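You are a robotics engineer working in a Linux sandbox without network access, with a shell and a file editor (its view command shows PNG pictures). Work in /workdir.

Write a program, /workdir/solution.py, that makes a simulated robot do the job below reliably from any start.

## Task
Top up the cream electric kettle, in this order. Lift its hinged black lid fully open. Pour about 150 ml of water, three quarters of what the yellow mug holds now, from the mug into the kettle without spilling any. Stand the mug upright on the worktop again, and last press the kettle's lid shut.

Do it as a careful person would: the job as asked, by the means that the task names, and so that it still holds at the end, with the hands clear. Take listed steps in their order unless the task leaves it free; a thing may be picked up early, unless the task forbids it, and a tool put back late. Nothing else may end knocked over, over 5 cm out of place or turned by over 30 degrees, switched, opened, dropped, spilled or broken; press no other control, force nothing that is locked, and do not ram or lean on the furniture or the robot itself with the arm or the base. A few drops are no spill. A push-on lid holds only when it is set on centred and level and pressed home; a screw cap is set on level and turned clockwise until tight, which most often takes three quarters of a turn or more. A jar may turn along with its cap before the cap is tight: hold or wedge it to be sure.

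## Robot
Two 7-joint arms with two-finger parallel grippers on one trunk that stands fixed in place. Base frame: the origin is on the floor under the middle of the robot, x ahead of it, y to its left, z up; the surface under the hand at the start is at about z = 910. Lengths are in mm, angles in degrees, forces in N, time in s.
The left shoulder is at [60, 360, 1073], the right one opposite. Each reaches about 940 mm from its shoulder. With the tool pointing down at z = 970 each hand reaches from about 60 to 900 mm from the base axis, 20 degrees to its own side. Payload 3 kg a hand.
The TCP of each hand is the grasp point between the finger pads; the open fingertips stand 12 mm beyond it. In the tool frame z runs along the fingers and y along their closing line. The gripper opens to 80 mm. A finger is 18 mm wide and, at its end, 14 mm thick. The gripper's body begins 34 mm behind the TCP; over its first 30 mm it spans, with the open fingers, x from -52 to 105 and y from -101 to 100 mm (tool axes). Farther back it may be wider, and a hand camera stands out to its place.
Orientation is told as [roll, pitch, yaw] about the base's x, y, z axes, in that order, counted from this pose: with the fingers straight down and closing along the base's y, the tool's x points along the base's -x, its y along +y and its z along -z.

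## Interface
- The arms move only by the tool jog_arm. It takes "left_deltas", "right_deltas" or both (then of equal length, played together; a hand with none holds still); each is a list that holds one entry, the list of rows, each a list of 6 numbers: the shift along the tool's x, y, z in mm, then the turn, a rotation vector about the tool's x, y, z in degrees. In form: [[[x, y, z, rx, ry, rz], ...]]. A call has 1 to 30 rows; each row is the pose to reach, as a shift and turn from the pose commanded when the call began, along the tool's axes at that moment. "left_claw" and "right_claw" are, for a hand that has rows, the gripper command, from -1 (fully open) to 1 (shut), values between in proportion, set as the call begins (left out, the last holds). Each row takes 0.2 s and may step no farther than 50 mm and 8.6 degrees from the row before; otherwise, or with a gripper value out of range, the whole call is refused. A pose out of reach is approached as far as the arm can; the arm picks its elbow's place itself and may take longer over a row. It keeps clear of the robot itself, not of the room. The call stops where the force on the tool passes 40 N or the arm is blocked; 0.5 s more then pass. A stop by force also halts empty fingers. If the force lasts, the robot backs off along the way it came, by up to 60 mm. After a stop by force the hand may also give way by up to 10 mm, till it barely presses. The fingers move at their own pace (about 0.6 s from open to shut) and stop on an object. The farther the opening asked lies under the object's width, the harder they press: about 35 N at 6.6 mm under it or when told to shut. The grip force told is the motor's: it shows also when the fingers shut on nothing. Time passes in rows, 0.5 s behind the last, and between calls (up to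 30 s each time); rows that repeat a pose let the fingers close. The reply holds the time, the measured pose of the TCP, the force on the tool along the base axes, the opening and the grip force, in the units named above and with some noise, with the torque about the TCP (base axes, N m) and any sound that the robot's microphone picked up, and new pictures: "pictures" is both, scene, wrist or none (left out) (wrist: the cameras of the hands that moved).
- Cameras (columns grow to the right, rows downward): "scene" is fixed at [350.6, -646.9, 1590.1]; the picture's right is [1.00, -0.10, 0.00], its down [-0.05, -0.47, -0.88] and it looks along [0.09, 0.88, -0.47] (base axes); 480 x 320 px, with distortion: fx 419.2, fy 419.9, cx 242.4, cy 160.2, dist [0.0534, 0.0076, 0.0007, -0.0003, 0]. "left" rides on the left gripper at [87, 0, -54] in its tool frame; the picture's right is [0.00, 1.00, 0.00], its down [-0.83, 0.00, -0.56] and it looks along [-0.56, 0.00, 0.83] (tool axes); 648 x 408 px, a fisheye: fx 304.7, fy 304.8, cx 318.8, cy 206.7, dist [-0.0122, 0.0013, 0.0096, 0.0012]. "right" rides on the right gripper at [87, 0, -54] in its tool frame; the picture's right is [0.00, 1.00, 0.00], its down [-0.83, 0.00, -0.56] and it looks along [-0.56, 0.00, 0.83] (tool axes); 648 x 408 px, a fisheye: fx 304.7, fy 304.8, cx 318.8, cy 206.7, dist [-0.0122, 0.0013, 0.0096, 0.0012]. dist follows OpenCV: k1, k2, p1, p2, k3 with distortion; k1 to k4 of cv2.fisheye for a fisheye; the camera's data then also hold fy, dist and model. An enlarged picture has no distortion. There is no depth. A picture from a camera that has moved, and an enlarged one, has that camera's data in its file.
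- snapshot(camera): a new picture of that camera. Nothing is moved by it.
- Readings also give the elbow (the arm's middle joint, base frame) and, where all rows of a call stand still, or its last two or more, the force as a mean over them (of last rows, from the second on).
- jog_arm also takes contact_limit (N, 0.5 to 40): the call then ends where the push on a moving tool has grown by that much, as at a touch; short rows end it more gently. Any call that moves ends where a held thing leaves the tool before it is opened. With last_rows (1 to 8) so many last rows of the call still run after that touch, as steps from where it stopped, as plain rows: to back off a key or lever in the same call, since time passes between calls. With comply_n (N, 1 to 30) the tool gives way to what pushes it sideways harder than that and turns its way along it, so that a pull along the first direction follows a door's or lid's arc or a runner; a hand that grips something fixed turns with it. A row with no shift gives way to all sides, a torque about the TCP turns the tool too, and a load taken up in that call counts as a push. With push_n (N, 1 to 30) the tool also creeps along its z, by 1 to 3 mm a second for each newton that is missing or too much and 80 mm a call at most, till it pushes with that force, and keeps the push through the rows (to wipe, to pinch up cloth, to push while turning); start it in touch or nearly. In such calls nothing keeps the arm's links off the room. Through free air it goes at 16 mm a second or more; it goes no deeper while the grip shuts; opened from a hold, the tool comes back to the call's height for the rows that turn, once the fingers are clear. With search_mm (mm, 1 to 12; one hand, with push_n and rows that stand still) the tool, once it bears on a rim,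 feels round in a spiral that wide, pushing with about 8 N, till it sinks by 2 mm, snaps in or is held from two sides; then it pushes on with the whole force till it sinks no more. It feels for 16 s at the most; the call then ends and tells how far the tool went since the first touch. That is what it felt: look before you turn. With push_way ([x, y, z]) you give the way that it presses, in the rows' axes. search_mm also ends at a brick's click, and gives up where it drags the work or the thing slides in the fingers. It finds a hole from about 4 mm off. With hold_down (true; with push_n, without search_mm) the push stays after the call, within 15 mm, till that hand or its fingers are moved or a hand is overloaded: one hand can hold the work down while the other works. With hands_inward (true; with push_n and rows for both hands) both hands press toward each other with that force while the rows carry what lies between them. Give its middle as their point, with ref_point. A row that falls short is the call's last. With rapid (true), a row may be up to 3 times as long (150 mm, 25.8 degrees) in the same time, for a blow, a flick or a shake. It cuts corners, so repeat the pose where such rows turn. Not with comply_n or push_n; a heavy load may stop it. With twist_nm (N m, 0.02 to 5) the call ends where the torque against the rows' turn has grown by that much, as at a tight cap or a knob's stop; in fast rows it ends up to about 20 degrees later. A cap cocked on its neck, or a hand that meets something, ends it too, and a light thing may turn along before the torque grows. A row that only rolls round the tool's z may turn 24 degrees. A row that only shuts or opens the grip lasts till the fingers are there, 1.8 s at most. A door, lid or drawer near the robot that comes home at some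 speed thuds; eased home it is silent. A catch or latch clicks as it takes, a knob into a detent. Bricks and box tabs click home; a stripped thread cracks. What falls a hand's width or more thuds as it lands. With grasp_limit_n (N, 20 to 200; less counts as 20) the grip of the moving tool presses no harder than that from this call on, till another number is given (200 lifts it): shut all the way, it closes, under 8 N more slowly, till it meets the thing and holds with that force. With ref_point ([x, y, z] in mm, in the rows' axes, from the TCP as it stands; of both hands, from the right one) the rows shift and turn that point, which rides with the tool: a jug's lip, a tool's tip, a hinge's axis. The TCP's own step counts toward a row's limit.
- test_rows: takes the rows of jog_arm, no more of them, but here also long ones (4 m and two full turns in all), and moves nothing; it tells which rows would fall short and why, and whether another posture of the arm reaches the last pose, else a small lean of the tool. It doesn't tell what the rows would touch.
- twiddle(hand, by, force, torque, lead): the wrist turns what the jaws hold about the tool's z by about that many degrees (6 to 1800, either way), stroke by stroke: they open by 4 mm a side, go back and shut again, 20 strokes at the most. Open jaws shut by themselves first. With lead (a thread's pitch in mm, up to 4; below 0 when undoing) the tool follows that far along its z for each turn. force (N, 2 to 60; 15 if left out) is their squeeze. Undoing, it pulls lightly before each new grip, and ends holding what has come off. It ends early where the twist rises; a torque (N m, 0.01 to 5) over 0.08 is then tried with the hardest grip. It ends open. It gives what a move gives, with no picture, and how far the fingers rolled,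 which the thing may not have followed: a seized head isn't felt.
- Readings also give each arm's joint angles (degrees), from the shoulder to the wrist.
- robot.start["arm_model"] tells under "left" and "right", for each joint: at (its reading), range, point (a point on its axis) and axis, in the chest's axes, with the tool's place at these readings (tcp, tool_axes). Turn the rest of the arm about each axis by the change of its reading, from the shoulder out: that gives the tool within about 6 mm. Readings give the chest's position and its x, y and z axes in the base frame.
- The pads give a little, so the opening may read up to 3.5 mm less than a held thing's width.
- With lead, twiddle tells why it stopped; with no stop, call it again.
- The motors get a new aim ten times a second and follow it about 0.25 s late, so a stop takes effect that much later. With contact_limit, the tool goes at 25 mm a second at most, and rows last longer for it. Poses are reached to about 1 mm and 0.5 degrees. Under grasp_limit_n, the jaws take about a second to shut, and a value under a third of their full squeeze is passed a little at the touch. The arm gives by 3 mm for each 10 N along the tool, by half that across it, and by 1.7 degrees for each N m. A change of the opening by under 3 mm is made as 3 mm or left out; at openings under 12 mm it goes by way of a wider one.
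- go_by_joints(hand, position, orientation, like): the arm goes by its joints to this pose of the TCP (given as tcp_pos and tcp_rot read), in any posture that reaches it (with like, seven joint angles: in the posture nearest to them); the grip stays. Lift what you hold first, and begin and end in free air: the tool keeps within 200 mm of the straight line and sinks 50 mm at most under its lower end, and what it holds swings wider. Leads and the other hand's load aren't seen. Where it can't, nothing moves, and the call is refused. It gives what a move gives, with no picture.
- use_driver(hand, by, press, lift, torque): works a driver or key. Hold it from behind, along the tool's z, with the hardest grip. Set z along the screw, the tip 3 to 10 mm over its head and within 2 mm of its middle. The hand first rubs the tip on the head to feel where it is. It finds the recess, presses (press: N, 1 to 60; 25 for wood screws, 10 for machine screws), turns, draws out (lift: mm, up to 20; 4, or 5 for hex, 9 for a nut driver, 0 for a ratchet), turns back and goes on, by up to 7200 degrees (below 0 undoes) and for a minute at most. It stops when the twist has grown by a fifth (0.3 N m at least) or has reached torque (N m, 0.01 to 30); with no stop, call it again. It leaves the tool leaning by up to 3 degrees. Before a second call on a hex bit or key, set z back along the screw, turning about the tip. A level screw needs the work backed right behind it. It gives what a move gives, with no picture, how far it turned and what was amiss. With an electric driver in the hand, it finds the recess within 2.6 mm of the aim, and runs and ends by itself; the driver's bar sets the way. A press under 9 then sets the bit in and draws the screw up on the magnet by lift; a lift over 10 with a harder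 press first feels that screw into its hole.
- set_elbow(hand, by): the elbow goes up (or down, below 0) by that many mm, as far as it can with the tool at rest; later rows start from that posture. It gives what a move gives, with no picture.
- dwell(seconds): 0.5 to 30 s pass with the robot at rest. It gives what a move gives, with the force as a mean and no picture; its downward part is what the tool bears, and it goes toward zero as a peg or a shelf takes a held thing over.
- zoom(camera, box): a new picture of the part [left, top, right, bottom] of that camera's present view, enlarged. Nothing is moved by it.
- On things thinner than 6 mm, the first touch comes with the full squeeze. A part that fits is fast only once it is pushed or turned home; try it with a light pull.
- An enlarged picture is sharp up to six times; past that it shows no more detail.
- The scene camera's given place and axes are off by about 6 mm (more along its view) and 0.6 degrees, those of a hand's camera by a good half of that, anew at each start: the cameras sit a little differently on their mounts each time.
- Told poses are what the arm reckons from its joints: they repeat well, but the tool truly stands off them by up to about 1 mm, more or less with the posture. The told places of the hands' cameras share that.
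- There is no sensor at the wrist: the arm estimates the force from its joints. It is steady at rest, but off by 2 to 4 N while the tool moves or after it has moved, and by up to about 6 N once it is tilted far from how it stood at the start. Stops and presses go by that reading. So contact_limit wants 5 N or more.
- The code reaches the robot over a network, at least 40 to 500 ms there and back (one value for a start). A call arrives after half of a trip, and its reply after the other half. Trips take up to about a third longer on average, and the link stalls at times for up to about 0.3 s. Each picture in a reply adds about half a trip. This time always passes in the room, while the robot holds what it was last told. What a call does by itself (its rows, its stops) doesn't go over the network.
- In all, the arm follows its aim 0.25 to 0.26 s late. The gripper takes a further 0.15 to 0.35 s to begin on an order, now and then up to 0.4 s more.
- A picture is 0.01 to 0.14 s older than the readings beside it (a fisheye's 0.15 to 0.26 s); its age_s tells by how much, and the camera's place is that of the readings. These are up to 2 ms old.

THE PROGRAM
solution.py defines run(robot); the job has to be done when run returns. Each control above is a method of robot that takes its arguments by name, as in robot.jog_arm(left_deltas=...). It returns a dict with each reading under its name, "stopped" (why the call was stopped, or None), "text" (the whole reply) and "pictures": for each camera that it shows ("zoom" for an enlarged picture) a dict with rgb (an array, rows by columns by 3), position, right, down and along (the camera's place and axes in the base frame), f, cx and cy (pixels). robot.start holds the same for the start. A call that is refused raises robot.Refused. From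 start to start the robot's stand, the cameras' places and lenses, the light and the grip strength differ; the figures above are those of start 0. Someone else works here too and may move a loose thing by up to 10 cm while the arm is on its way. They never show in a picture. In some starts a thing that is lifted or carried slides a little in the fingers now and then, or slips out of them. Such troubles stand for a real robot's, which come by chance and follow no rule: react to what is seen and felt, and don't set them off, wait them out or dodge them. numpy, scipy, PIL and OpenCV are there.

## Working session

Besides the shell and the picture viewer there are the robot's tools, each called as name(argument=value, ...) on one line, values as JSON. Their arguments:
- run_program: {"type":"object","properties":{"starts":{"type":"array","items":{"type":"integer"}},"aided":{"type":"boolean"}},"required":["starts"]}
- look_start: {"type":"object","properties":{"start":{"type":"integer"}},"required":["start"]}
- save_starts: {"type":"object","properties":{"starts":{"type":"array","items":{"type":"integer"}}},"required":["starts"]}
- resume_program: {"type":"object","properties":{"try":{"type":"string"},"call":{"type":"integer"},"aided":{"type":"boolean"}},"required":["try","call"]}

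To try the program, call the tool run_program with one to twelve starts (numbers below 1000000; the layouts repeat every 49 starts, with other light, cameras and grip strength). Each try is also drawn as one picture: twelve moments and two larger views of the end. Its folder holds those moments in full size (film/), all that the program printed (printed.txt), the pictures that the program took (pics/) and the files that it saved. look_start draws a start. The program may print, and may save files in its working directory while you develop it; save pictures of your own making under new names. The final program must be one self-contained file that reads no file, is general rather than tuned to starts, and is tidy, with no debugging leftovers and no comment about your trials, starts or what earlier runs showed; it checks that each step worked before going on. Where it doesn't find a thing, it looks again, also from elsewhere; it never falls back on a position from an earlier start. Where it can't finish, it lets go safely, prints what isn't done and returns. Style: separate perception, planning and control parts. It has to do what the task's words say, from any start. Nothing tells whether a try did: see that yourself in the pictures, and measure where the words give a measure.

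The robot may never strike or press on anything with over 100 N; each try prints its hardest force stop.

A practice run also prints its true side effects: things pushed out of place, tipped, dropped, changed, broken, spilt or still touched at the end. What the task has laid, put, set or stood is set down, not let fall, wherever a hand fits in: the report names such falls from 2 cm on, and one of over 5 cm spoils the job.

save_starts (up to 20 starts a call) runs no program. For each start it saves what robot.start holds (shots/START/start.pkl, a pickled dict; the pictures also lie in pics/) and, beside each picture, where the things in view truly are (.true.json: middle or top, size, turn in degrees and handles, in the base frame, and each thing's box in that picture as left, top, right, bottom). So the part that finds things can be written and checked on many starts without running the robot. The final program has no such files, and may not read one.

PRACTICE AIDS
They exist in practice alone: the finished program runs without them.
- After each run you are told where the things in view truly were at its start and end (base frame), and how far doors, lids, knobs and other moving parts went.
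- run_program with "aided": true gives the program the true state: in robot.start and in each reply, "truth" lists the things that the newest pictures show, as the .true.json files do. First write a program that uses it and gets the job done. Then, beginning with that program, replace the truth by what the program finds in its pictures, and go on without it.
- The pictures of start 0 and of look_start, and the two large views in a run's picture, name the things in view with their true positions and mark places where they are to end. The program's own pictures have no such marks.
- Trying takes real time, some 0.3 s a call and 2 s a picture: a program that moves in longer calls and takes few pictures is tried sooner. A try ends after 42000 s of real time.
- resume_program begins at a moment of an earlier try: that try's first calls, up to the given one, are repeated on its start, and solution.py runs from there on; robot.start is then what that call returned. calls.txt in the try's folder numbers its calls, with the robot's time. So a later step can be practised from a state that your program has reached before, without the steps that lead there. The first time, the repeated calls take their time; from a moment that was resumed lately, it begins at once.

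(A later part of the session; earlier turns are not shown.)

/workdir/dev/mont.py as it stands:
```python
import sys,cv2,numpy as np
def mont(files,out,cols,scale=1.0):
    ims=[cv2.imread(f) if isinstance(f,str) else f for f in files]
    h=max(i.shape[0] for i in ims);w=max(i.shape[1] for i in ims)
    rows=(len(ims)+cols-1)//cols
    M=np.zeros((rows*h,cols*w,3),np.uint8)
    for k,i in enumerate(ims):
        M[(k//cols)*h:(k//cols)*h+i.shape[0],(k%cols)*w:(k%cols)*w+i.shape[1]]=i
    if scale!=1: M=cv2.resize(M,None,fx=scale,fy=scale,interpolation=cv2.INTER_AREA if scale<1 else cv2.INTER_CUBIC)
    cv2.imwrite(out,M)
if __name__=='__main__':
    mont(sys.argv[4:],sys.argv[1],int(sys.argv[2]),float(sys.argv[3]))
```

View /workdir/start0/pics/000_scene.png

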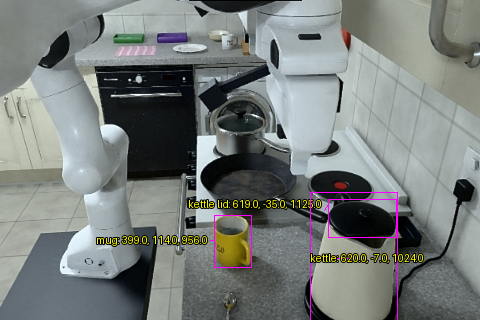

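View /workdir/start0/pics/000_right.png

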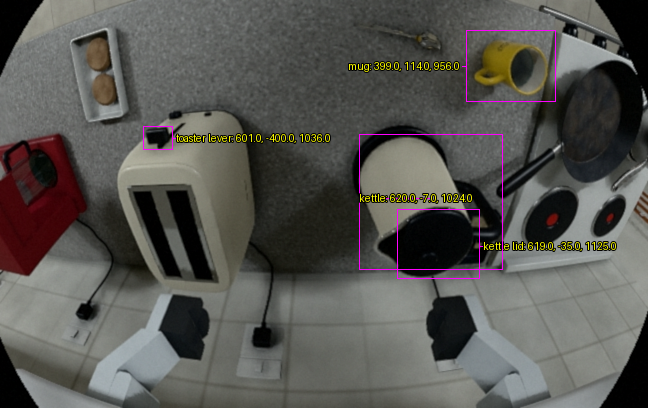

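View /workdir/start0/pics/000_left.png

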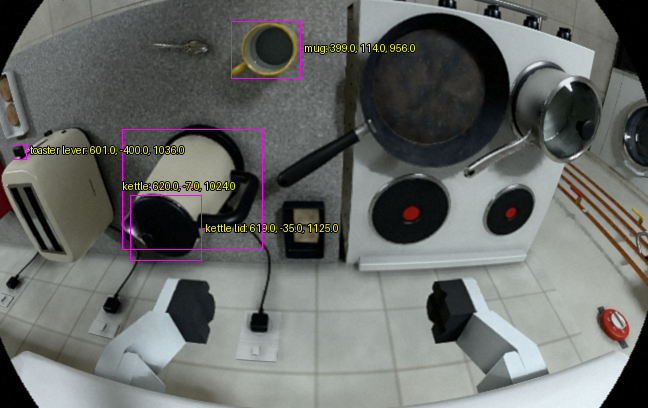

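```bash
cd /workdir/runs && python3 ../dev/mont.py ../dev/m1.png 3 0.8 008_start3/pics/{008_right,010_zoom,011_right,024_right,027_right,029_right,031_zoom,033_right,034_zoom,042_right,050_right,065_right}.png; cat 008_start3/printed.txt | cut -c1-260 | head -80; cat 008_start3/pics/010_zoom.json; cat 008_start3/pics/011_right.json
```

```text
WALL 1798454596.482049
t=1.8 left p=[280.7, 117.9, 1329.4] r=[0.0, -0.1, -0.1] F=[1.1, -1.1, -0.9] T=[0.19, 0.05, -0.03] w=80.0 g=0.0 q=[25.3, -37.7, 13.1, 114.1, 8.1, 102.6, 37.5] stop=None
t=4.5 left p=[250.1, 400.2, 1329.5] r=[-0.2, 0.0, -0.1] F=[1.1, -1.5, -0.2] T=[0.14, 0.0, -0.02] w=80.0 g=0.1 q=[23.6, -60.0, -12.4, 123.9, -11.7, 114.9, 12.1] stop=None
t=7.7 right p=[379.9, -267.6, 1300.5] r=[0.0, 0.2, 90.3] F=[-0.3, -2.9, 2.0] T=[0.4, -0.24, 0.09] w=80.0 g=0.1 q=[26.5, -37.4, -6.4, 119.4, -4.1, 97.9, -69.4] stop=None
t=11.0 right p=[379.9, -268.1, 1299.8] r=[0.0, -0.1, 179.1] F=[0.5, -2.0, -1.0] T=[0.22, -0.09, -0.03] w=80.0 g=0.1 q=[50.1, -41.0, -20.4, 119.0, -13.4, 99.9, -147.0] stop=None
t=14.7 right p=[586.6, -165.7, 1219.6] r=[0.2, 50.1, -170.0] F=[-2.0, -3.6, 0.3] T=[0.14, -0.12, 0.26] w=80.0 g=0.2 q=[43.3, -21.0, -23.3, 134.9, -46.7, 19.7, -134.0] stop=None
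t=16.5 right p=[616.8, -160.8, 1193.0] r=[0.1, 50.1, -170.2] F=[-1.2, -3.7, 1.6] T=[0.18, 0.03, 0.28] w=44.0 g=0.1 q=[42.8, -13.7, -25.0, 132.1, -46.8, 14.3, -133.1] stop=None
t=20.2 right p=[669.3, -150.9, 1148.5] r=[0.0, 50.2, -170.2] F=[-2.8, -3.1, 4.6] T=[0.18, 0.01, 0.24] w=44.0 g=0.0 q=[42.1, -0.7, -27.1, 126.1, -43.0, 6.1, -134.1] stop=None
t=22.4 right p=[669.5, -150.1, 1149.5] r=[-0.2, 50.1, -170.4] F=[-2.2, -1.2, 3.6] T=[0.19, -0.04, -0.27] w=22.9 g=41.8 q=[42.2, -0.7, -27.0, 126.0, -42.5, 6.3, -134.3] stop=None
t=23.9 right p=[669.7, -150.2, 1149.6] r=[0.6, 50.0, -169.5] F=[-2.7, -3.0, 0.9] T=[0.64, 0.12, 0.06] w=22.9 g=41.8 q=[42.2, -0.7, -27.0, 125.9, -42.3, 6.5, -135.1] stop=None
   TRUE kettle lid {'centre': [669.0, -135.0, 1125.0], 'now': 0.0}
   TRUE kettle {'centre': [670.0, -107.0, 1024.0], 'yaw': 90.0, 'tilt': 0, 'foot_top_z': [926.0, 1122.0]}
t=25.4 right p=[669.7, -150.1, 1149.9] r=[2.1, 49.7, -168.4] F=[-1.0, -4.3, -2.6] T=[0.65, 0.06, 0.36] w=22.8 g=41.9 q=[42.2, -0.8, -26.8, 125.6, -43.4, 7.7, -134.6] stop=None
   TRUE kettle lid {'centre': [670.0, -135.0, 1125.0], 'now': 0.1}
   TRUE kettle {'centre': [670.0, -107.0, 1024.0], 'yaw': 90.0, 'tilt': 0, 'foot_top_z': [926.0, 1122.0]}
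t=27.0 right p=[669.9, -149.9, 1150.2] r=[3.4, 49.5, -167.3] F=[-0.7, -4.1, -6.5] T=[0.7, -0.06, 0.38] w=22.8 g=41.6 q=[42.2, -0.8, -26.7, 125.3, -44.4, 8.4, -134.3] stop=None
   TRUE kettle lid {'centre': [670.0, -135.0, 1125.0], 'now': 0.1}
   TRUE kettle {'centre': [670.0, -107.0, 1024.0], 'yaw': 90.0, 'tilt': 0, 'foot_top_z': [926.0, 1122.0]}
t=28.5 right p=[670.5, -149.2, 1150.8] r=[4.8, 49.4, -166.1] F=[-2.0, -3.7, -7.6] T=[0.67, -0.12, 0.33] w=22.8 g=41.5 q=[42.2, -0.7, -26.6, 124.9, -45.2, 9.0, -134.2] stop=None
   TRUE kettle lid {'centre': [670.0, -134.0, 1125.0], 'now': 0.1}
   TRUE kettle {'centre': [670.0, -107.0, 1024.0], 'yaw': 91.0, 'tilt': 0, 'foot_top_z': [926.0, 1123.0]}
t=30.1 right p=[669.7, -148.7, 1155.5] r=[9.7, 48.7, -162.4] F=[2.1, -3.1, -4.9] T=[-0.08, 0.07, 0.16] w=22.7 g=41.8 q=[42.5, -1.2, -26.1, 123.9, -48.1, 12.3, -133.7] stop=None
   TRUE kettle lid {'centre': [670.0, -135.0, 1129.0], 'now': 3.9}
   TRUE kettle {'centre': [670.0, -107.0, 1024.0], 'yaw': 91.0, 'tilt': 0, 'foot_top_z': [926.0, 1122.0]}
t=35.5 right p=[668.8, -62.4, 1202.7] r=[78.2, -1.0, -129.2] F=[-1.9, -3.3, 1.3] T=[-0.05, -0.06, 0.03] w=22.7 g=41.5 q=[58.2, 14.9, -19.1, 100.0, -78.9, 73.4, -159.2] stop=None
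   TRUE kettle lid {'centre': [669.0, -86.0, 1182.0], 'now': 80.9}
   TRUE kettle {'centre': [670.0, -106.0, 1024.0], 'yaw': 90.0, 'tilt': 0, 'foot_top_z': [926.0, 1122.0]}
t=37.5 right p=[669.9, -62.8, 1202.0] r=[77.7, -1.1, -129.2] F=[-1.0, -2.7, -0.4] T=[0.07, 0.14, 0.1] w=43.7 g=0.1 q=[58.0, 15.0, -19.1, 99.8, -78.5, 73.1, -159.6] stop=None
t=39.3 right p=[616.9, -18.8, 1216.2] r=[77.7, -1.1, -129.2] F=[1.3, -2.4, -0.6] T=[0.01, 0.25, -0.08] w=43.7 g=0.0 q=[62.4, 13.0, -15.6, 100.1, -76.6, 81.0, -159.8] stop=None
   TRUE kettle lid {'centre': [669.0, -85.0, 1182.0], 'now': 81.7}
   TRUE kettle {'centre': [670.0, -106.0, 1024.0], 'yaw': 90.0, 'tilt': 0, 'foot_top_z': [926.0, 1122.0]}
t=43.3 right p=[519.3, -77.3, 1231.6] r=[0.1, 50.2, 174.9] F=[1.8, -1.5, -0.2] T=[0.23, 0.15, 0.14] w=43.7 g=0.0 q=[59.5, -22.6, -18.4, 130.1, -59.8, 47.8, -101.5] stop=None
t=44.9 right p=[594.2, -158.3, 1197.0] r=[0.2, 45.0, -179.8] F=[0.4, -0.8, 0.2] T=[0.04, 0.1, 0.06] w=79.7 g=0.1 q=[57.5, -18.9, -33.1, 130.5, -53.3, 32.4, -120.2] stop=None
t=46.9 right p=[499.5, -78.8, 1231.8] r=[0.3, 54.7, -179.9] F=[0.1, -4.1, 0.4] T=[0.26, 0.2, 0.25] w=79.7 g=0.0 q=[57.5, -27.0, -16.4, 135.6, -66.6, 43.1, -99.4] stop=None
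t=49.3 right p=[394.2, 30.4, 1082.2] r=[0.1, 54.7, 179.9] F=[0.1, -3.0, 2.4] T=[0.21, 0.23, 0.2] w=79.7 g=0.1 q=[60.6, -13.5, -1.2, 141.5, -74.3, 47.3, -68.3] stop=None
   TRUE mug {'centre': [449.0, 14.0, 956.0], 'yaw': -60.0, 'tilt': 0, 'foot_top_z': [910.0, 1002.0]}
t=51.8 right p=[353.2, 30.7, 1017.2] r=[-1.3, 80.1, 178.8] F=[0.7, -4.4, 0.7] T=[0.12, 0.26, 0.3] w=79.7 g=0.0 q=[63.4, -2.6, 9.9, 147.8, -98.0, 71.9, -34.7] stop=None
t=53.4 right p=[368.2, 30.9, 967.4] r=[-38.2, 89.9, 141.7] F=[-1.2, -3.3, 1.2] T=[0.03, 0.4, 0.23] w=79.7 g=0.0 q=[63.9, 11.2, 10.2, 145.3, -105.3, 85.3, -23.2] stop=None
   TRUE mug {'centre': [449.0, 14.0, 956.0], 'yaw': -60.0, 'tilt': 0, 'foot_top_z': [910.0, 1002.0]}
t=55.7 right p=[369.3, 30.7, 1086.8] r=[13.2, 89.8, -166.8] F=[-0.6, -4.9, -0.1] T=[0.04, 0.17, 0.36] w=79.7 g=0.1 q=[62.2, -7.6, 10.6, 147.4, -102.4, 77.8, -38.6] stop=None
t=58.2 right p=[469.9, -98.4, 1226.9] r=[21.5, 90.0, -158.6] F=[-1.0, -2.2, 0.5] T=[0.0, 0.19, 0.09] w=79.7 g=0.2 q=[54.8, -33.1, -9.6, 150.5, -117.3, 54.8, -55.6] stop=None
ELB [218.1, -572.9, 1263.1] t=60.5 right p=[469.7, -97.3, 1226.7] r=[0.0, 89.9, 179.8] F=[0.2, -4.2, 0.5] T=[0.01, 0.3, 0.33] w=79.7 g=0.0 q=[112.1, -62.5, -52.9, 155.2, -135.5, 92.2, -78.7] stop=None ht_torque: [0.01, 0.3, 0.33]
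right_grip_width: 79.7
right_grip_force: 0.0
right_joint angles: [112.1, -62.5, -52.9, 155.2, -135.5, 92.2, -78.7]
right_elbow: [218.1, -572.9, 1263.1]
chest position: [0.2, 0.2, 1073.1]
chest axes: [[1.0, 0.0001, -0.0001], [-0.0001, 1.0, -0.0001], [0.0001, 0.0001, 1.0]]
t=63.5 right p=[606.0, -172.9, 1190.2] r=[-23.1, 90.0, 156.8] F=[-2.8, -2.7, 1.2] T=[-0.01, 0.26, 0.2] w=79.7 g=0.1 q=[105.7, -64.3, -70.9, 144.1, -153.2, 71.9, -79.2] stop=None
[209.1, -602.1, 1233.7]
t=66.5 right p=[649.7, -167.6, 1189.6] r=[29.7, 56.9, -119.9] F=[-0.4, -4.0, 0.2] T=[0.33, 0.09, 0.32] w=79.7 g=0.2 q=[104.4, -53.9, -77.4, 125.2, -103.0, 28.3, -140.1] stop=None
[199.1, -577.0, 1274.0]
t=69.6 right p=[653.5, -162.9, 1184.2] r=[30.1, 14.0, -120.1] F=[0.3, -3.2, 0.2] T=[0.32, 0.06, 0.11] w=79.7 g=0.0 q=[116.2, -39.3, -76.3, 111.5, -68.5, 65.9, -177.3] stop=None
[212.9, -490.9, 1330.1]
   TRUE kettle lid {'centre': [669.0, -85.0, 1182.0], 'now': 81.7}
   TRUE kettle {'centre': [670.0, -106.0, 1024.0], 'yaw': 90.0, 'tilt': 0, 'foot_top_z': [926.0, 1122.0]}
t=71.9 right p=[648.2, -169.8, 1189.2] r=[30.4, 60.2, -120.4] F=[-0.5, -3.3, 0.1] T=[0.14, 0.15, 0.19] w=79.7 g=0.1 q=[103.5, -52.3, -78.2, 125.4, -109.2, 25.0, -131.9] stop=None
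[194.0, -574.0, 1280.0]
t=74.7 right p=[605.9, -173.0, 1190.7] r=[127.1, 90.0, -53.0] F=[0.9, -2.9, 1.7] T=[0.07, 0.39, 0.18] w=79.7 g=0.1 q=[104.3, -60.7, -70.2, 143.8, -152.0, 70.2, -76.5] stop=None
[200.1, -594.1, 1252.0]
t=76.8 right p=[469.7, -98.3, 1227.1] r=[145.7, 90.0, -34.1] F=[1.2, -3.7, -0.6] T=[0.12, 0.03, 0.28] w=79.7 g=0.1 q=[109.3, -59.4, -51.2, 154.9, -133.8, 89.4, -76.6] stop=None
[202.0, -570.8, 1277.8]
ELB [5.0, -447.0, 1383.0] t=79.0 right p=[469.4, -97.8, 1226.8] r=[142.5, 90.0, -37.3] F=[-0.1, -4.0, 1.1] T=[-0.06, 0.35, 0.35] w=79.7 g=0.1 q=[52.1, -32.8, -7.2, 150.4, -117.3, 53.6, -54.7] stop=None
t=81.3 right p=[519.2, -77.4, 1231.4] r=[0.2, 50.0, 175.3] F=[-1.8, -2.5, 1.3] T=[0.14, 0.06, 0.14] w=43.7 g=0.1 q=[58.6, -22.4, -17.7, 130.1, -59.3, 47.4, -102.2] stop=None
t=85.1 right p=[616.9, -19.1, 1216.9] r=[77.9, -1.1, -129.1] F=[0.1, -2.6, -0.9] T=[0.05, 0.16, -0.04] w=43.7 g=0.1 q=[59.5, 12.8, -12.3, 100.1, -77.4, 81.5, -159.7] stop=None
   TRUE kettle lid {'centre': [669.0, -85.0, 1182.0], 'now': 81.7}
   TRUE kettle {'centre': [670.0, -106.0, 1024.0], 'yaw': 90.0, 'tilt': 0, 'foot_top_z': [926.0, 1122.0]}
t=88.9 right p=[669.5, -63.4, 1202.6] r=[77.3, -0.4, -129.1] F=[-2.3, -0.4, 1.5] T=[0.11, 0.29, 0.12] w=43.7 g=0.0 q=[54.3, 14.4, -15.0, 100.0, -79.1, 73.5, -158.9] stop=None
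t=91.1 right p=[669.7, -63.2, 1202.8] r=[77.3, -0.3, -129.1] F=[-1.9, -0.5, 0.8] T=[0.02, 0.29, 0.1] w=22.9 g=41.7 q=[54.3, 14.4, -14.9, 100.0, -79.1, 73.5, -158.9] stop=None
t=95.9 right p=[669.5, -145.1, 1161.2] r=[14.3, 47.4, -159.0] F=[-0.3, -1.0, 2.3] T=[0.39, 0.15, 0.2] w=22.8 g=42.5 q=[39.7, -1.5, -22.0, 122.6, -49.3, 16.2, -134.5] stop=None
   TRUE kettle lid {'centre': [669.0, -134.0, 1133.0], 'now': 8.7}
   TRUE kettle {'centre': [670.0, -106.0, 1024.0], 'yaw': 90.0, 'tilt': 0, 'foot_top_z': [926.0, 1122.0]}
t=97.5 right p=[669.4, -147.7, 1155.9] r=[8.5, 48.7, -163.3] F=[1.6, 1.8, 4.3] T=[0.39, 0.53, 0.15] w=22.8 g=42.2 q=[39.1, -1.2, -22.6, 124.1, -46.5, 12.0, -134.6] stop=None
   TRUE kettle lid {'centre': [669.0, -134.0, 1129.0], 'now': 4.5}
   TRUE kettle {'centre': [670.0, -106.0, 1024.0], 'yaw': 90.0, 'tilt': 0, 'foot_top_z': [926.0, 1122.0]}
t=99.0 right p=[669.4, -148.4, 1153.8] r=[6.0, 49.2, -165.2] F=[0.2, 1.4, 4.6] T=[0.25, 0.53, 0.14] w=22.8 g=41.4 q=[38.9, -1.1, -22.9, 124.7, -45.3, 10.1, -134.7] stop=None
   TRUE kettle lid {'centre': [669.0, -134.0, 1128.0], 'now': 2.8}
   TRUE kettle {'centre': [670.0, -106.0, 1024.0], 'yaw': 90.0, 'tilt': 0, 'foot_top_z': [926.0, 1122.0]}
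t=100.6 right p=[669.5, -149.0, 1152.9] r=[4.3, 49.8, -166.4] F=[0.1, 2.0, 8.9] T=[-0.29, 0.39, 0.29] w=22.8 g=41.6 q=[38.6, -0.9, -23.0, 125.1, -45.4, 8.5, -133.9] stop=None
   TRUE kettle lid {'centre': [669.0, -134.0, 1127.0], 'now': 2.0}
{"position": [601.6, -163.0, 1318.8], "right": [0.1713, -0.9852, 0.0026], "down": [-0.9474, -0.1655, -0.2742], "along": [0.2705, 0.0445, -0.9617], "f": 639.8, "cx": 380.6, "cy": 386.0, "age_s": 0.233}{"position": [631.9, -158.4, 1293.5], "right": [0.1703, -0.9854, 0.0013], "down": [-0.9474, -0.1641, -0.2745], "along": [0.2707, 0.0455, -0.9616], "f": 304.7, "cx": 318.8, "cy": 206.7, "fy": 304.8, "dist": [-0.0122, 0.0013, 0.0096, 0.0012], "model": "fisheye", "age_s": 0.215}
```

View /workdir/dev/m1.png

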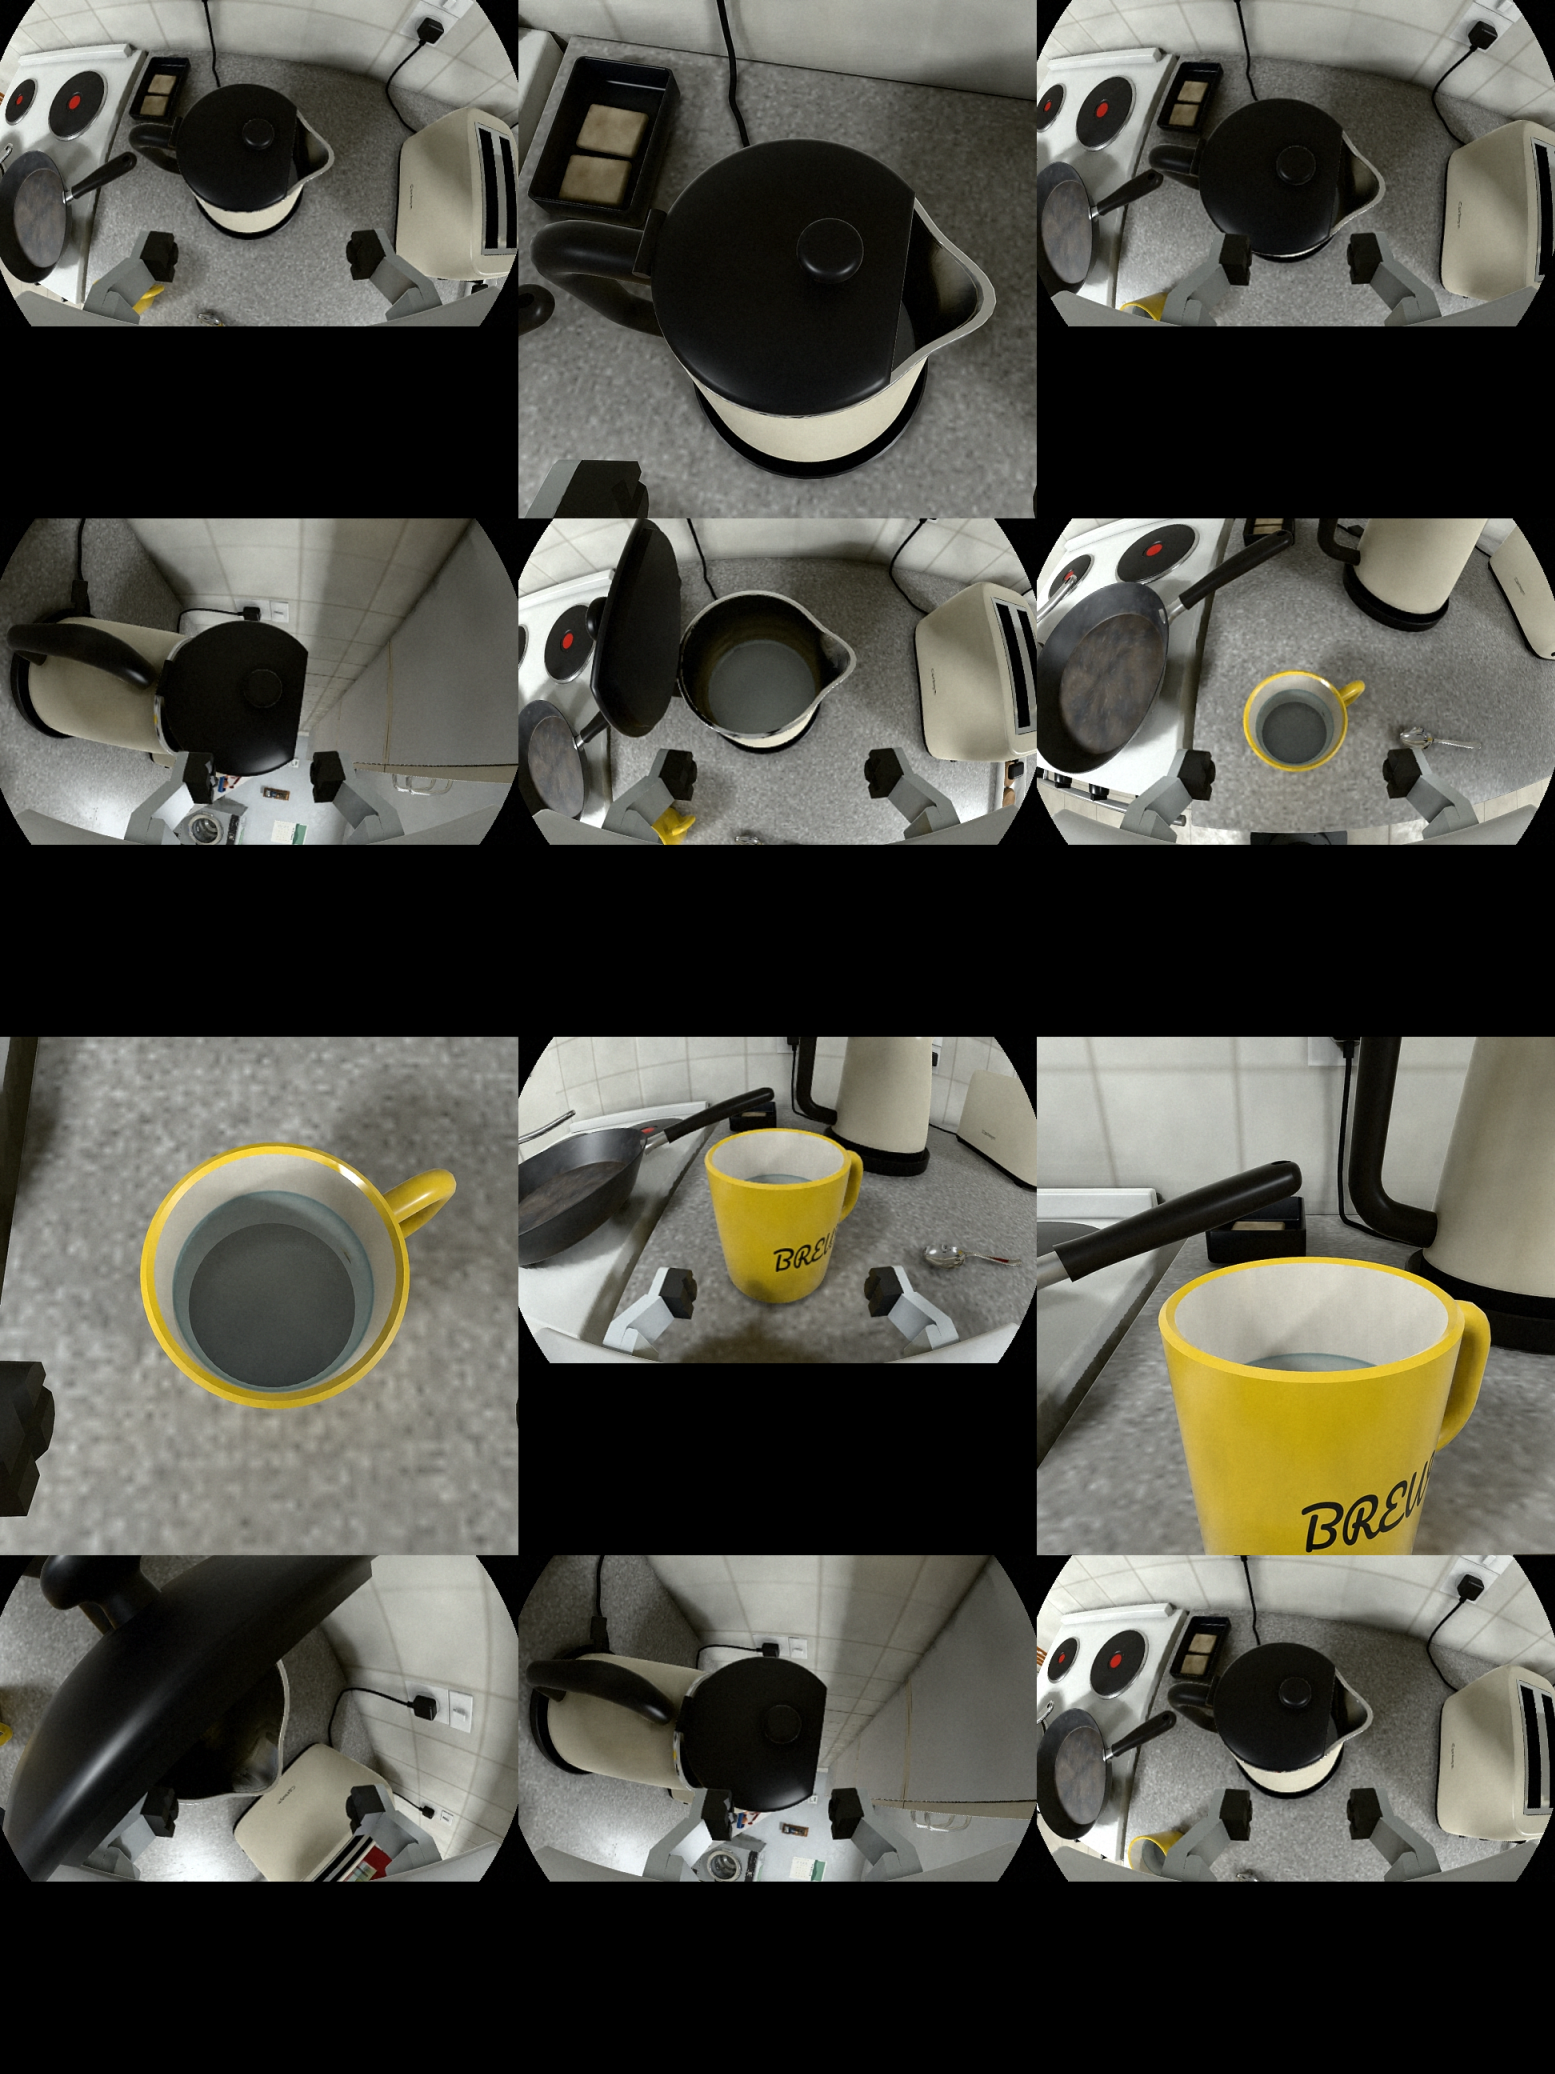

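```bash
cd /workdir/runs && ls 005_start0/pics 007_start0/pics | grep png | tr '\n' ' '; echo; cat 005_start0/printed.txt | cut -c1-240 | head -50; cat 007_start0/printed.txt | cut -c1-240
```

```text
035_right.png 035_scene.png 037_right.png 037_scene.png 038_zoom.png 039_right.png 039_scene.png 040_right.png 040_scene.png 041_zoom.png 042_right.png 043_right.png 044_right.png 045_right.png 047_right.png 048_right.png 049_right.png 050_right.png 051_right.png 052_right.png 052_scene.png 053_right.png 053_scene.png 054_right.png 054_scene.png 057_right.png 060_right.png 060_scene.png 065_right.png 068_left.png 069_zoom.png 070_right.png 072_left.png 073_zoom.png 074_right.png 075_right.png 078_left.png 079_zoom.png 080_right.png 
t=47.6 right p=[470.4, 79.8, 1219.3] r=[-0.1, 50.1, 164.8] F=[1.0, 2.5, 0.3] T=[-0.16, 0.06, -0.19] w=43.7 g=0.1 q=[49.5, -2.3, 9.2, 109.6, -53.0, 66.7, -86.3] stop=None
t=49.6 right p=[350.6, 139.6, 1079.2] r=[-0.1, 55.3, 160.0] F=[1.0, 1.8, 0.6] T=[-0.22, 0.0, -0.24] w=79.9 g=0.0 q=[57.8, 8.8, 18.1, 114.5, -59.9, 77.3, -58.7] stop=None
   TRUE mug {'centre': [399.0, 114.0, 956.0], 'yaw': -60.0, 'tilt': 0, 'foot_top_z': [910.0, 1002.0]}
t=52.2 right p=[310.2, 159.4, 1015.0] r=[-1.1, 80.2, 158.8] F=[1.3, 0.5, 2.4] T=[-0.02, 0.26, 0.03] w=79.9 g=0.0 q=[101.2, 24.8, -18.5, 111.9, -67.5, 87.7, -44.4] stop=None
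   TRUE mug {'centre': [399.0, 114.0, 956.0], 'yaw': -60.0, 'tilt': 0, 'foot_top_z': [910.0, 1002.0]}
t=53.7 right p=[324.6, 154.4, 964.5] r=[-140.6, 89.7, 19.6] F=[-1.0, 1.9, 2.0] T=[-0.02, 0.2, -0.19] w=79.9 g=0.0 q=[101.3, 34.7, -19.2, 110.4, -71.7, 90.8, -37.6] stop=None
   TRUE mug {'centre': [399.0, 114.0, 956.0], 'yaw': -60.0, 'tilt': 0, 'foot_top_z': [910.0, 1002.0]}
t=56.1 right p=[352.5, 144.0, 964.3] r=[-146.3, 90.0, 13.8] F=[0.6, 1.1, 1.6] T=[-0.09, 0.27, -0.08] w=79.9 g=0.1 q=[99.2, 34.0, -20.2, 111.8, -73.7, 88.4, -37.2] stop=None
   TRUE mug {'centre': [399.0, 114.0, 956.0], 'yaw': -60.0, 'tilt': 0, 'foot_top_z': [910.0, 1002.0]}
t=57.6 right p=[366.7, 139.0, 964.2] r=[-152.2, 90.0, 7.8] F=[-0.2, 1.2, 0.6] T=[-0.07, 0.06, -0.11] w=79.9 g=0.0 q=[98.2, 33.8, -20.8, 112.3, -74.8, 87.2, -37.0] stop=None
   TRUE mug {'centre': [399.0, 114.0, 956.0], 'yaw': -60.0, 'tilt': 0, 'foot_top_z': [910.0, 1002.0]}
t=58.6 right p=[371.0, 137.2, 964.0] r=[-154.0, 90.0, 6.1] F=[-0.9, 2.3, 1.5] T=[-0.05, 0.13, -0.27] w=79.9 g=0.0 q=[97.8, 33.7, -21.0, 112.6, -75.2, 86.8, -36.9] stop=None
   TRUE mug {'centre': [399.0, 114.0, 956.0], 'yaw': -60.0, 'tilt': 0, 'foot_top_z': [910.0, 1002.0]}
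t=59.6 right p=[375.4, 135.7, 964.1] r=[-149.3, 90.0, 10.8] F=[-1.2, 3.0, 2.5] T=[-0.03, 0.17, -0.3] w=79.9 g=0.0 q=[97.5, 33.6, -21.2, 112.7, -75.6, 86.4, -36.8] stop=None
   TRUE mug {'centre': [399.0, 114.0, 956.0], 'yaw': -60.0, 'tilt': 0, 'foot_top_z': [910.0, 1002.0]}
t=60.5 right p=[378.8, 134.5, 964.2] r=[-152.0, 90.0, 8.0] F=[-0.9, 3.1, 2.7] T=[-0.02, 0.13, -0.3] w=79.9 g=0.1 q=[97.3, 33.6, -21.3, 112.8, -75.8, 86.1, -36.8] stop=None
   TRUE mug {'centre': [400.0, 114.0, 956.0], 'yaw': -60.0, 'tilt': 0, 'foot_top_z': [910.0, 1002.0]}
t=61.3 right p=[381.0, 133.2, 964.0] r=[-147.8, 90.0, 12.2] F=[0.6, 0.4, 3.0] T=[0.05, 0.24, -0.02] w=79.9 g=0.1 q=[97.1, 33.5, -21.4, 113.0, -76.0, 85.9, -36.7] stop=None
   TRUE mug {'centre': [400.0, 114.0, 956.0], 'yaw': -60.0, 'tilt': 0, 'foot_top_z': [910.0, 1002.0]}
t=62.1 right p=[383.4, 132.9, 964.2] r=[-149.0, 90.0, 11.0] F=[-0.1, 0.7, 0.8] T=[0.0, 0.12, -0.09] w=79.9 g=0.3 q=[96.9, 33.6, -21.5, 112.9, -76.2, 85.8, -36.8] stop=None
   TRUE mug {'centre': [400.0, 114.0, 956.0], 'yaw': -60.0, 'tilt': 0, 'foot_top_z': [910.0, 1002.0]}
t=63.0 right p=[386.0, 131.5, 964.2] r=[-147.5, 90.0, 12.5] F=[0.4, 2.9, 3.5] T=[0.1, 0.37, -0.23] w=79.9 g=0.0 q=[96.7, 33.5, -21.6, 113.1, -76.4, 85.6, -36.7] stop=None
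   TRUE mug {'centre': [400.0, 114.0, 956.0], 'yaw': -59.0, 'tilt': 0, 'foot_top_z': [910.0, 1002.0]}
t=63.8 right p=[386.6, 131.6, 964.4] r=[-146.9, 90.0, 13.2] F=[-2.2, 0.8, 2.0] T=[-0.02, 0.19, 0.04] w=79.9 g=0.0 q=[96.7, 33.5, -21.6, 113.0, -76.5, 85.5, -36.7] stop=None
   TRUE mug {'centre': [400.0, 114.0, 956.0], 'yaw': -59.0, 'tilt': 0, 'foot_top_z': [910.0, 1002.0]}
t=65.8 right p=[387.1, 131.6, 964.3] r=[-151.9, 89.8, 8.2] F=[-1.7, 1.2, 1.6] T=[-0.05, 0.15, -0.01] w=78.4 g=34.9 q=[96.6, 33.6, -21.7, 113.0, -76.6, 85.5, -36.6] stop=None
   TRUE mug {'centre': [401.0, 114.0, 956.0], 'yaw': -59.0, 'tilt': 0, 'foot_top_z': [910.0, 1002.0]}
t=67.3 right p=[386.9, 132.1, 984.6] r=[-126.4, 90.0, 33.7] F=[1.7, 1.9, -3.3] T=[0.1, 0.21, -0.19] w=78.4 g=35.1 q=[96.9, 31.0, -21.8, 113.7, -77.2, 86.1, -38.2] stop=None
   TRUE mug {'centre': [400.0, 115.0, 976.0], 'yaw': -59.0, 'tilt': 0, 'foot_top_z': [930.0, 1022.0]}
t=69.4 right p=[387.0, 131.4, 1084.4] r=[-121.1, 90.0, 39.0] F=[-0.3, 1.5, -4.1] T=[-0.08, 0.19, -0.15] w=78.4 g=34.9 q=[99.1, 19.7, -23.9, 115.1, -79.9, 89.4, -47.1] stop=None
   TRUE mug {'centre': [401.0, 114.0, 1076.0], 'yaw': -59.0, 'tilt': 0, 'foot_top_z': [1030.0, 1122.0]}
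t: 75.1
left_tcp_pos: [520.4, 330.3, 1230.1]
left_tcp_rot: [0.3, -39.9, -89.9]
left_wrist_force: [0.4, -1.2, 0.6]
left_mean force: [0.39, -1.37, 0.66]
left_torque: [-0.1, -0.21, 0.31]
left_grip_width: 79.9
left_grip_force: 0.1
left_joint angles: [53.7, -31.6, -52.3, 119.8, 15.6, 76.9, -87.8]
left_elbow: [39.9, 497.0, 1369.1]
right_tcp_pos: [387.1, 131.4, 1084.3]
right_tcp_rot: [-126.3, 89.9, 33.7]
right_wrist_force: [-0.2, 1.4, -4.2]
right_mean force: [-0.1, 1.46, -4.12]
right_torque: [-0.07, 0.17, -0.14]
right_grip_width: 78.4
right_grip_force: 34.9
right_joint angles: [99.1, 19.7, -23.9, 115.1, -80.0, 89.4, -47.1]
right_elbow: [65.0, -179.0, 1345.0]
t=71.3 left p=[468.9, 260.1, 1170.0] r=[-0.6, -45.2, -74.8] F=[-1.1, 0.1, 0.9] T=[-0.07, -0.04, 0.49] w=79.9 g=0.0 q=[43.8, -43.0, -37.8, 146.2, 20.4, 51.3, -75.5] stop=None
t=73.5 right p=[419.1, 40.0, 1205.3] r=[142.4, 89.6, -37.7] F=[-1.3, 2.5, -2.2] T=[-0.25, 0.34, -0.44] w=78.4 g=35.3 q=[97.5, -17.7, -29.3, 139.2, -108.7, 77.9, -56.1] stop=None
t=76.4 right p=[561.8, -58.5, 1209.0] r=[102.5, 90.0, -57.5] F=[-1.4, 1.8, -2.2] T=[-0.33, 0.38, -0.24] w=78.4 g=34.9 q=[88.6, -26.4, -52.3, 135.9, -151.0, 39.9, -44.8] stop=None
t=79.8 right p=[567.3, -56.9, 1205.8] r=[0.0, 54.1, -160.0] F=[-2.4, 1.4, -2.4] T=[-0.32, 0.08, -0.03] w=78.4 g=35.1 q=[83.5, -21.3, -51.1, 129.5, -72.4, 22.2, -114.4] stop=None
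   TRUE mug {'centre': [581.0, -65.0, 1188.0], 'yaw': -26.0, 'tilt': 36, 'foot_top_z': [1110.0, 1267.0]}
   TRUE kettle lid {'centre': [620.0, 16.0, 1182.0], 'now': 82.0}
   TRUE kettle {'centre': [620.0, -6.0, 1024.0], 'yaw': 90.0, 'tilt': 0, 'foot_top_z': [926.0, 1122.0]}
t=82.3 right p=[554.8, -61.1, 1189.4] r=[-0.2, 22.1, -160.3] F=[-0.9, -0.6, -2.0] T=[-0.08, -0.09, 0.0] w=78.1 g=35.2 q=[101.8, -21.7, -61.8, 117.1, -31.9, 55.2, -147.2] stop=None
   TRUE mug {'centre': [558.0, -73.0, 1169.0], 'yaw': -46.0, 'tilt': 68, 'foot_top_z': [1087.0, 1251.0]}
   TRUE kettle lid {'centre': [620.0, 16.0, 1182.0], 'now': 81.9}
   TRUE kettle {'centre': [620.0, -6.0, 1024.0], 'yaw': 90.0, 'tilt': 0, 'foot_top_z': [926.0, 1122.0]}
t=84.1 right p=[554.8, -61.2, 1189.5] r=[-0.2, 22.1, -160.3] F=[-1.1, -0.6, -1.8] T=[-0.08, -0.11, 0.0] w=78.1 g=35.0 q=[101.8, -21.8, -61.8, 117.1, -31.9, 55.2, -147.2] stop=None
   TRUE mug {'centre': [558.0, -73.0, 1169.0], 'yaw': -46.0, 'tilt': 68, 'foot_top_z': [1087.0, 1251.0]}
   TRUE kettle lid {'centre': [620.0, 16.0, 1182.0], 'now': 81.9}
   TRUE kettle {'centre': [620.0, -6.0, 1024.0], 'yaw': 90.0, 'tilt': 0, 'foot_top_z': [926.0, 1122.0]}
t=87.3 right p=[562.5, -58.6, 1209.7] r=[-129.8, 90.0, 70.3] F=[-1.0, -1.1, -0.9] T=[-0.27, 0.3, 0.11] w=78.1 g=34.5 q=[82.1, -22.9, -46.8, 135.1, -151.8, 37.6, -40.3] stop=None
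   TRUE mug {'centre': [584.0, -64.0, 1201.0], 'yaw': -19.0, 'tilt': 0, 'foot_top_z': [1155.0, 1248.0]}
   TRUE kettle lid {'centre': [620.0, 16.0, 1182.0], 'now': 81.9}
   TRUE kettle {'centre': [620.0, -6.0, 1024.0], 'yaw': 90.0, 'tilt': 0, 'foot_top_z': [926.0, 1122.0]}
```

```bash
cd /workdir/runs && python3 ../dev/mont.py ../dev/m1.png 3 0.8 005_start0/pics/{044_right,049_right,052_right,053_right,054_right,057_right}.png 007_start0/pics/{065_right,070_right,074_right,075_right,080_right,078_left}.png; cat 007_start0/calls.txt | tail -22 | cut -c1-200
```

```text
41 63.0 s jog_arm
42 63.8 s jog_arm
43 65.8 s jog_arm
44 67.3 s jog_arm
45 69.4 s jog_arm
46 71.3 s jog_arm
47 73.5 s jog_arm
48 76.4 s jog_arm
49 79.8 s jog_arm
50 82.3 s jog_arm
51 82.3 s snapshot
52 82.5 s zoom
53 82.6 s snapshot
54 84.1 s jog_arm
55 84.2 s snapshot
56 84.3 s zoom
57 84.4 s snapshot
58 87.3 s jog_arm
59 89.9 s dwell
60 90.0 s snapshot
61 90.1 s zoom
62 90.3 s snapshot
```

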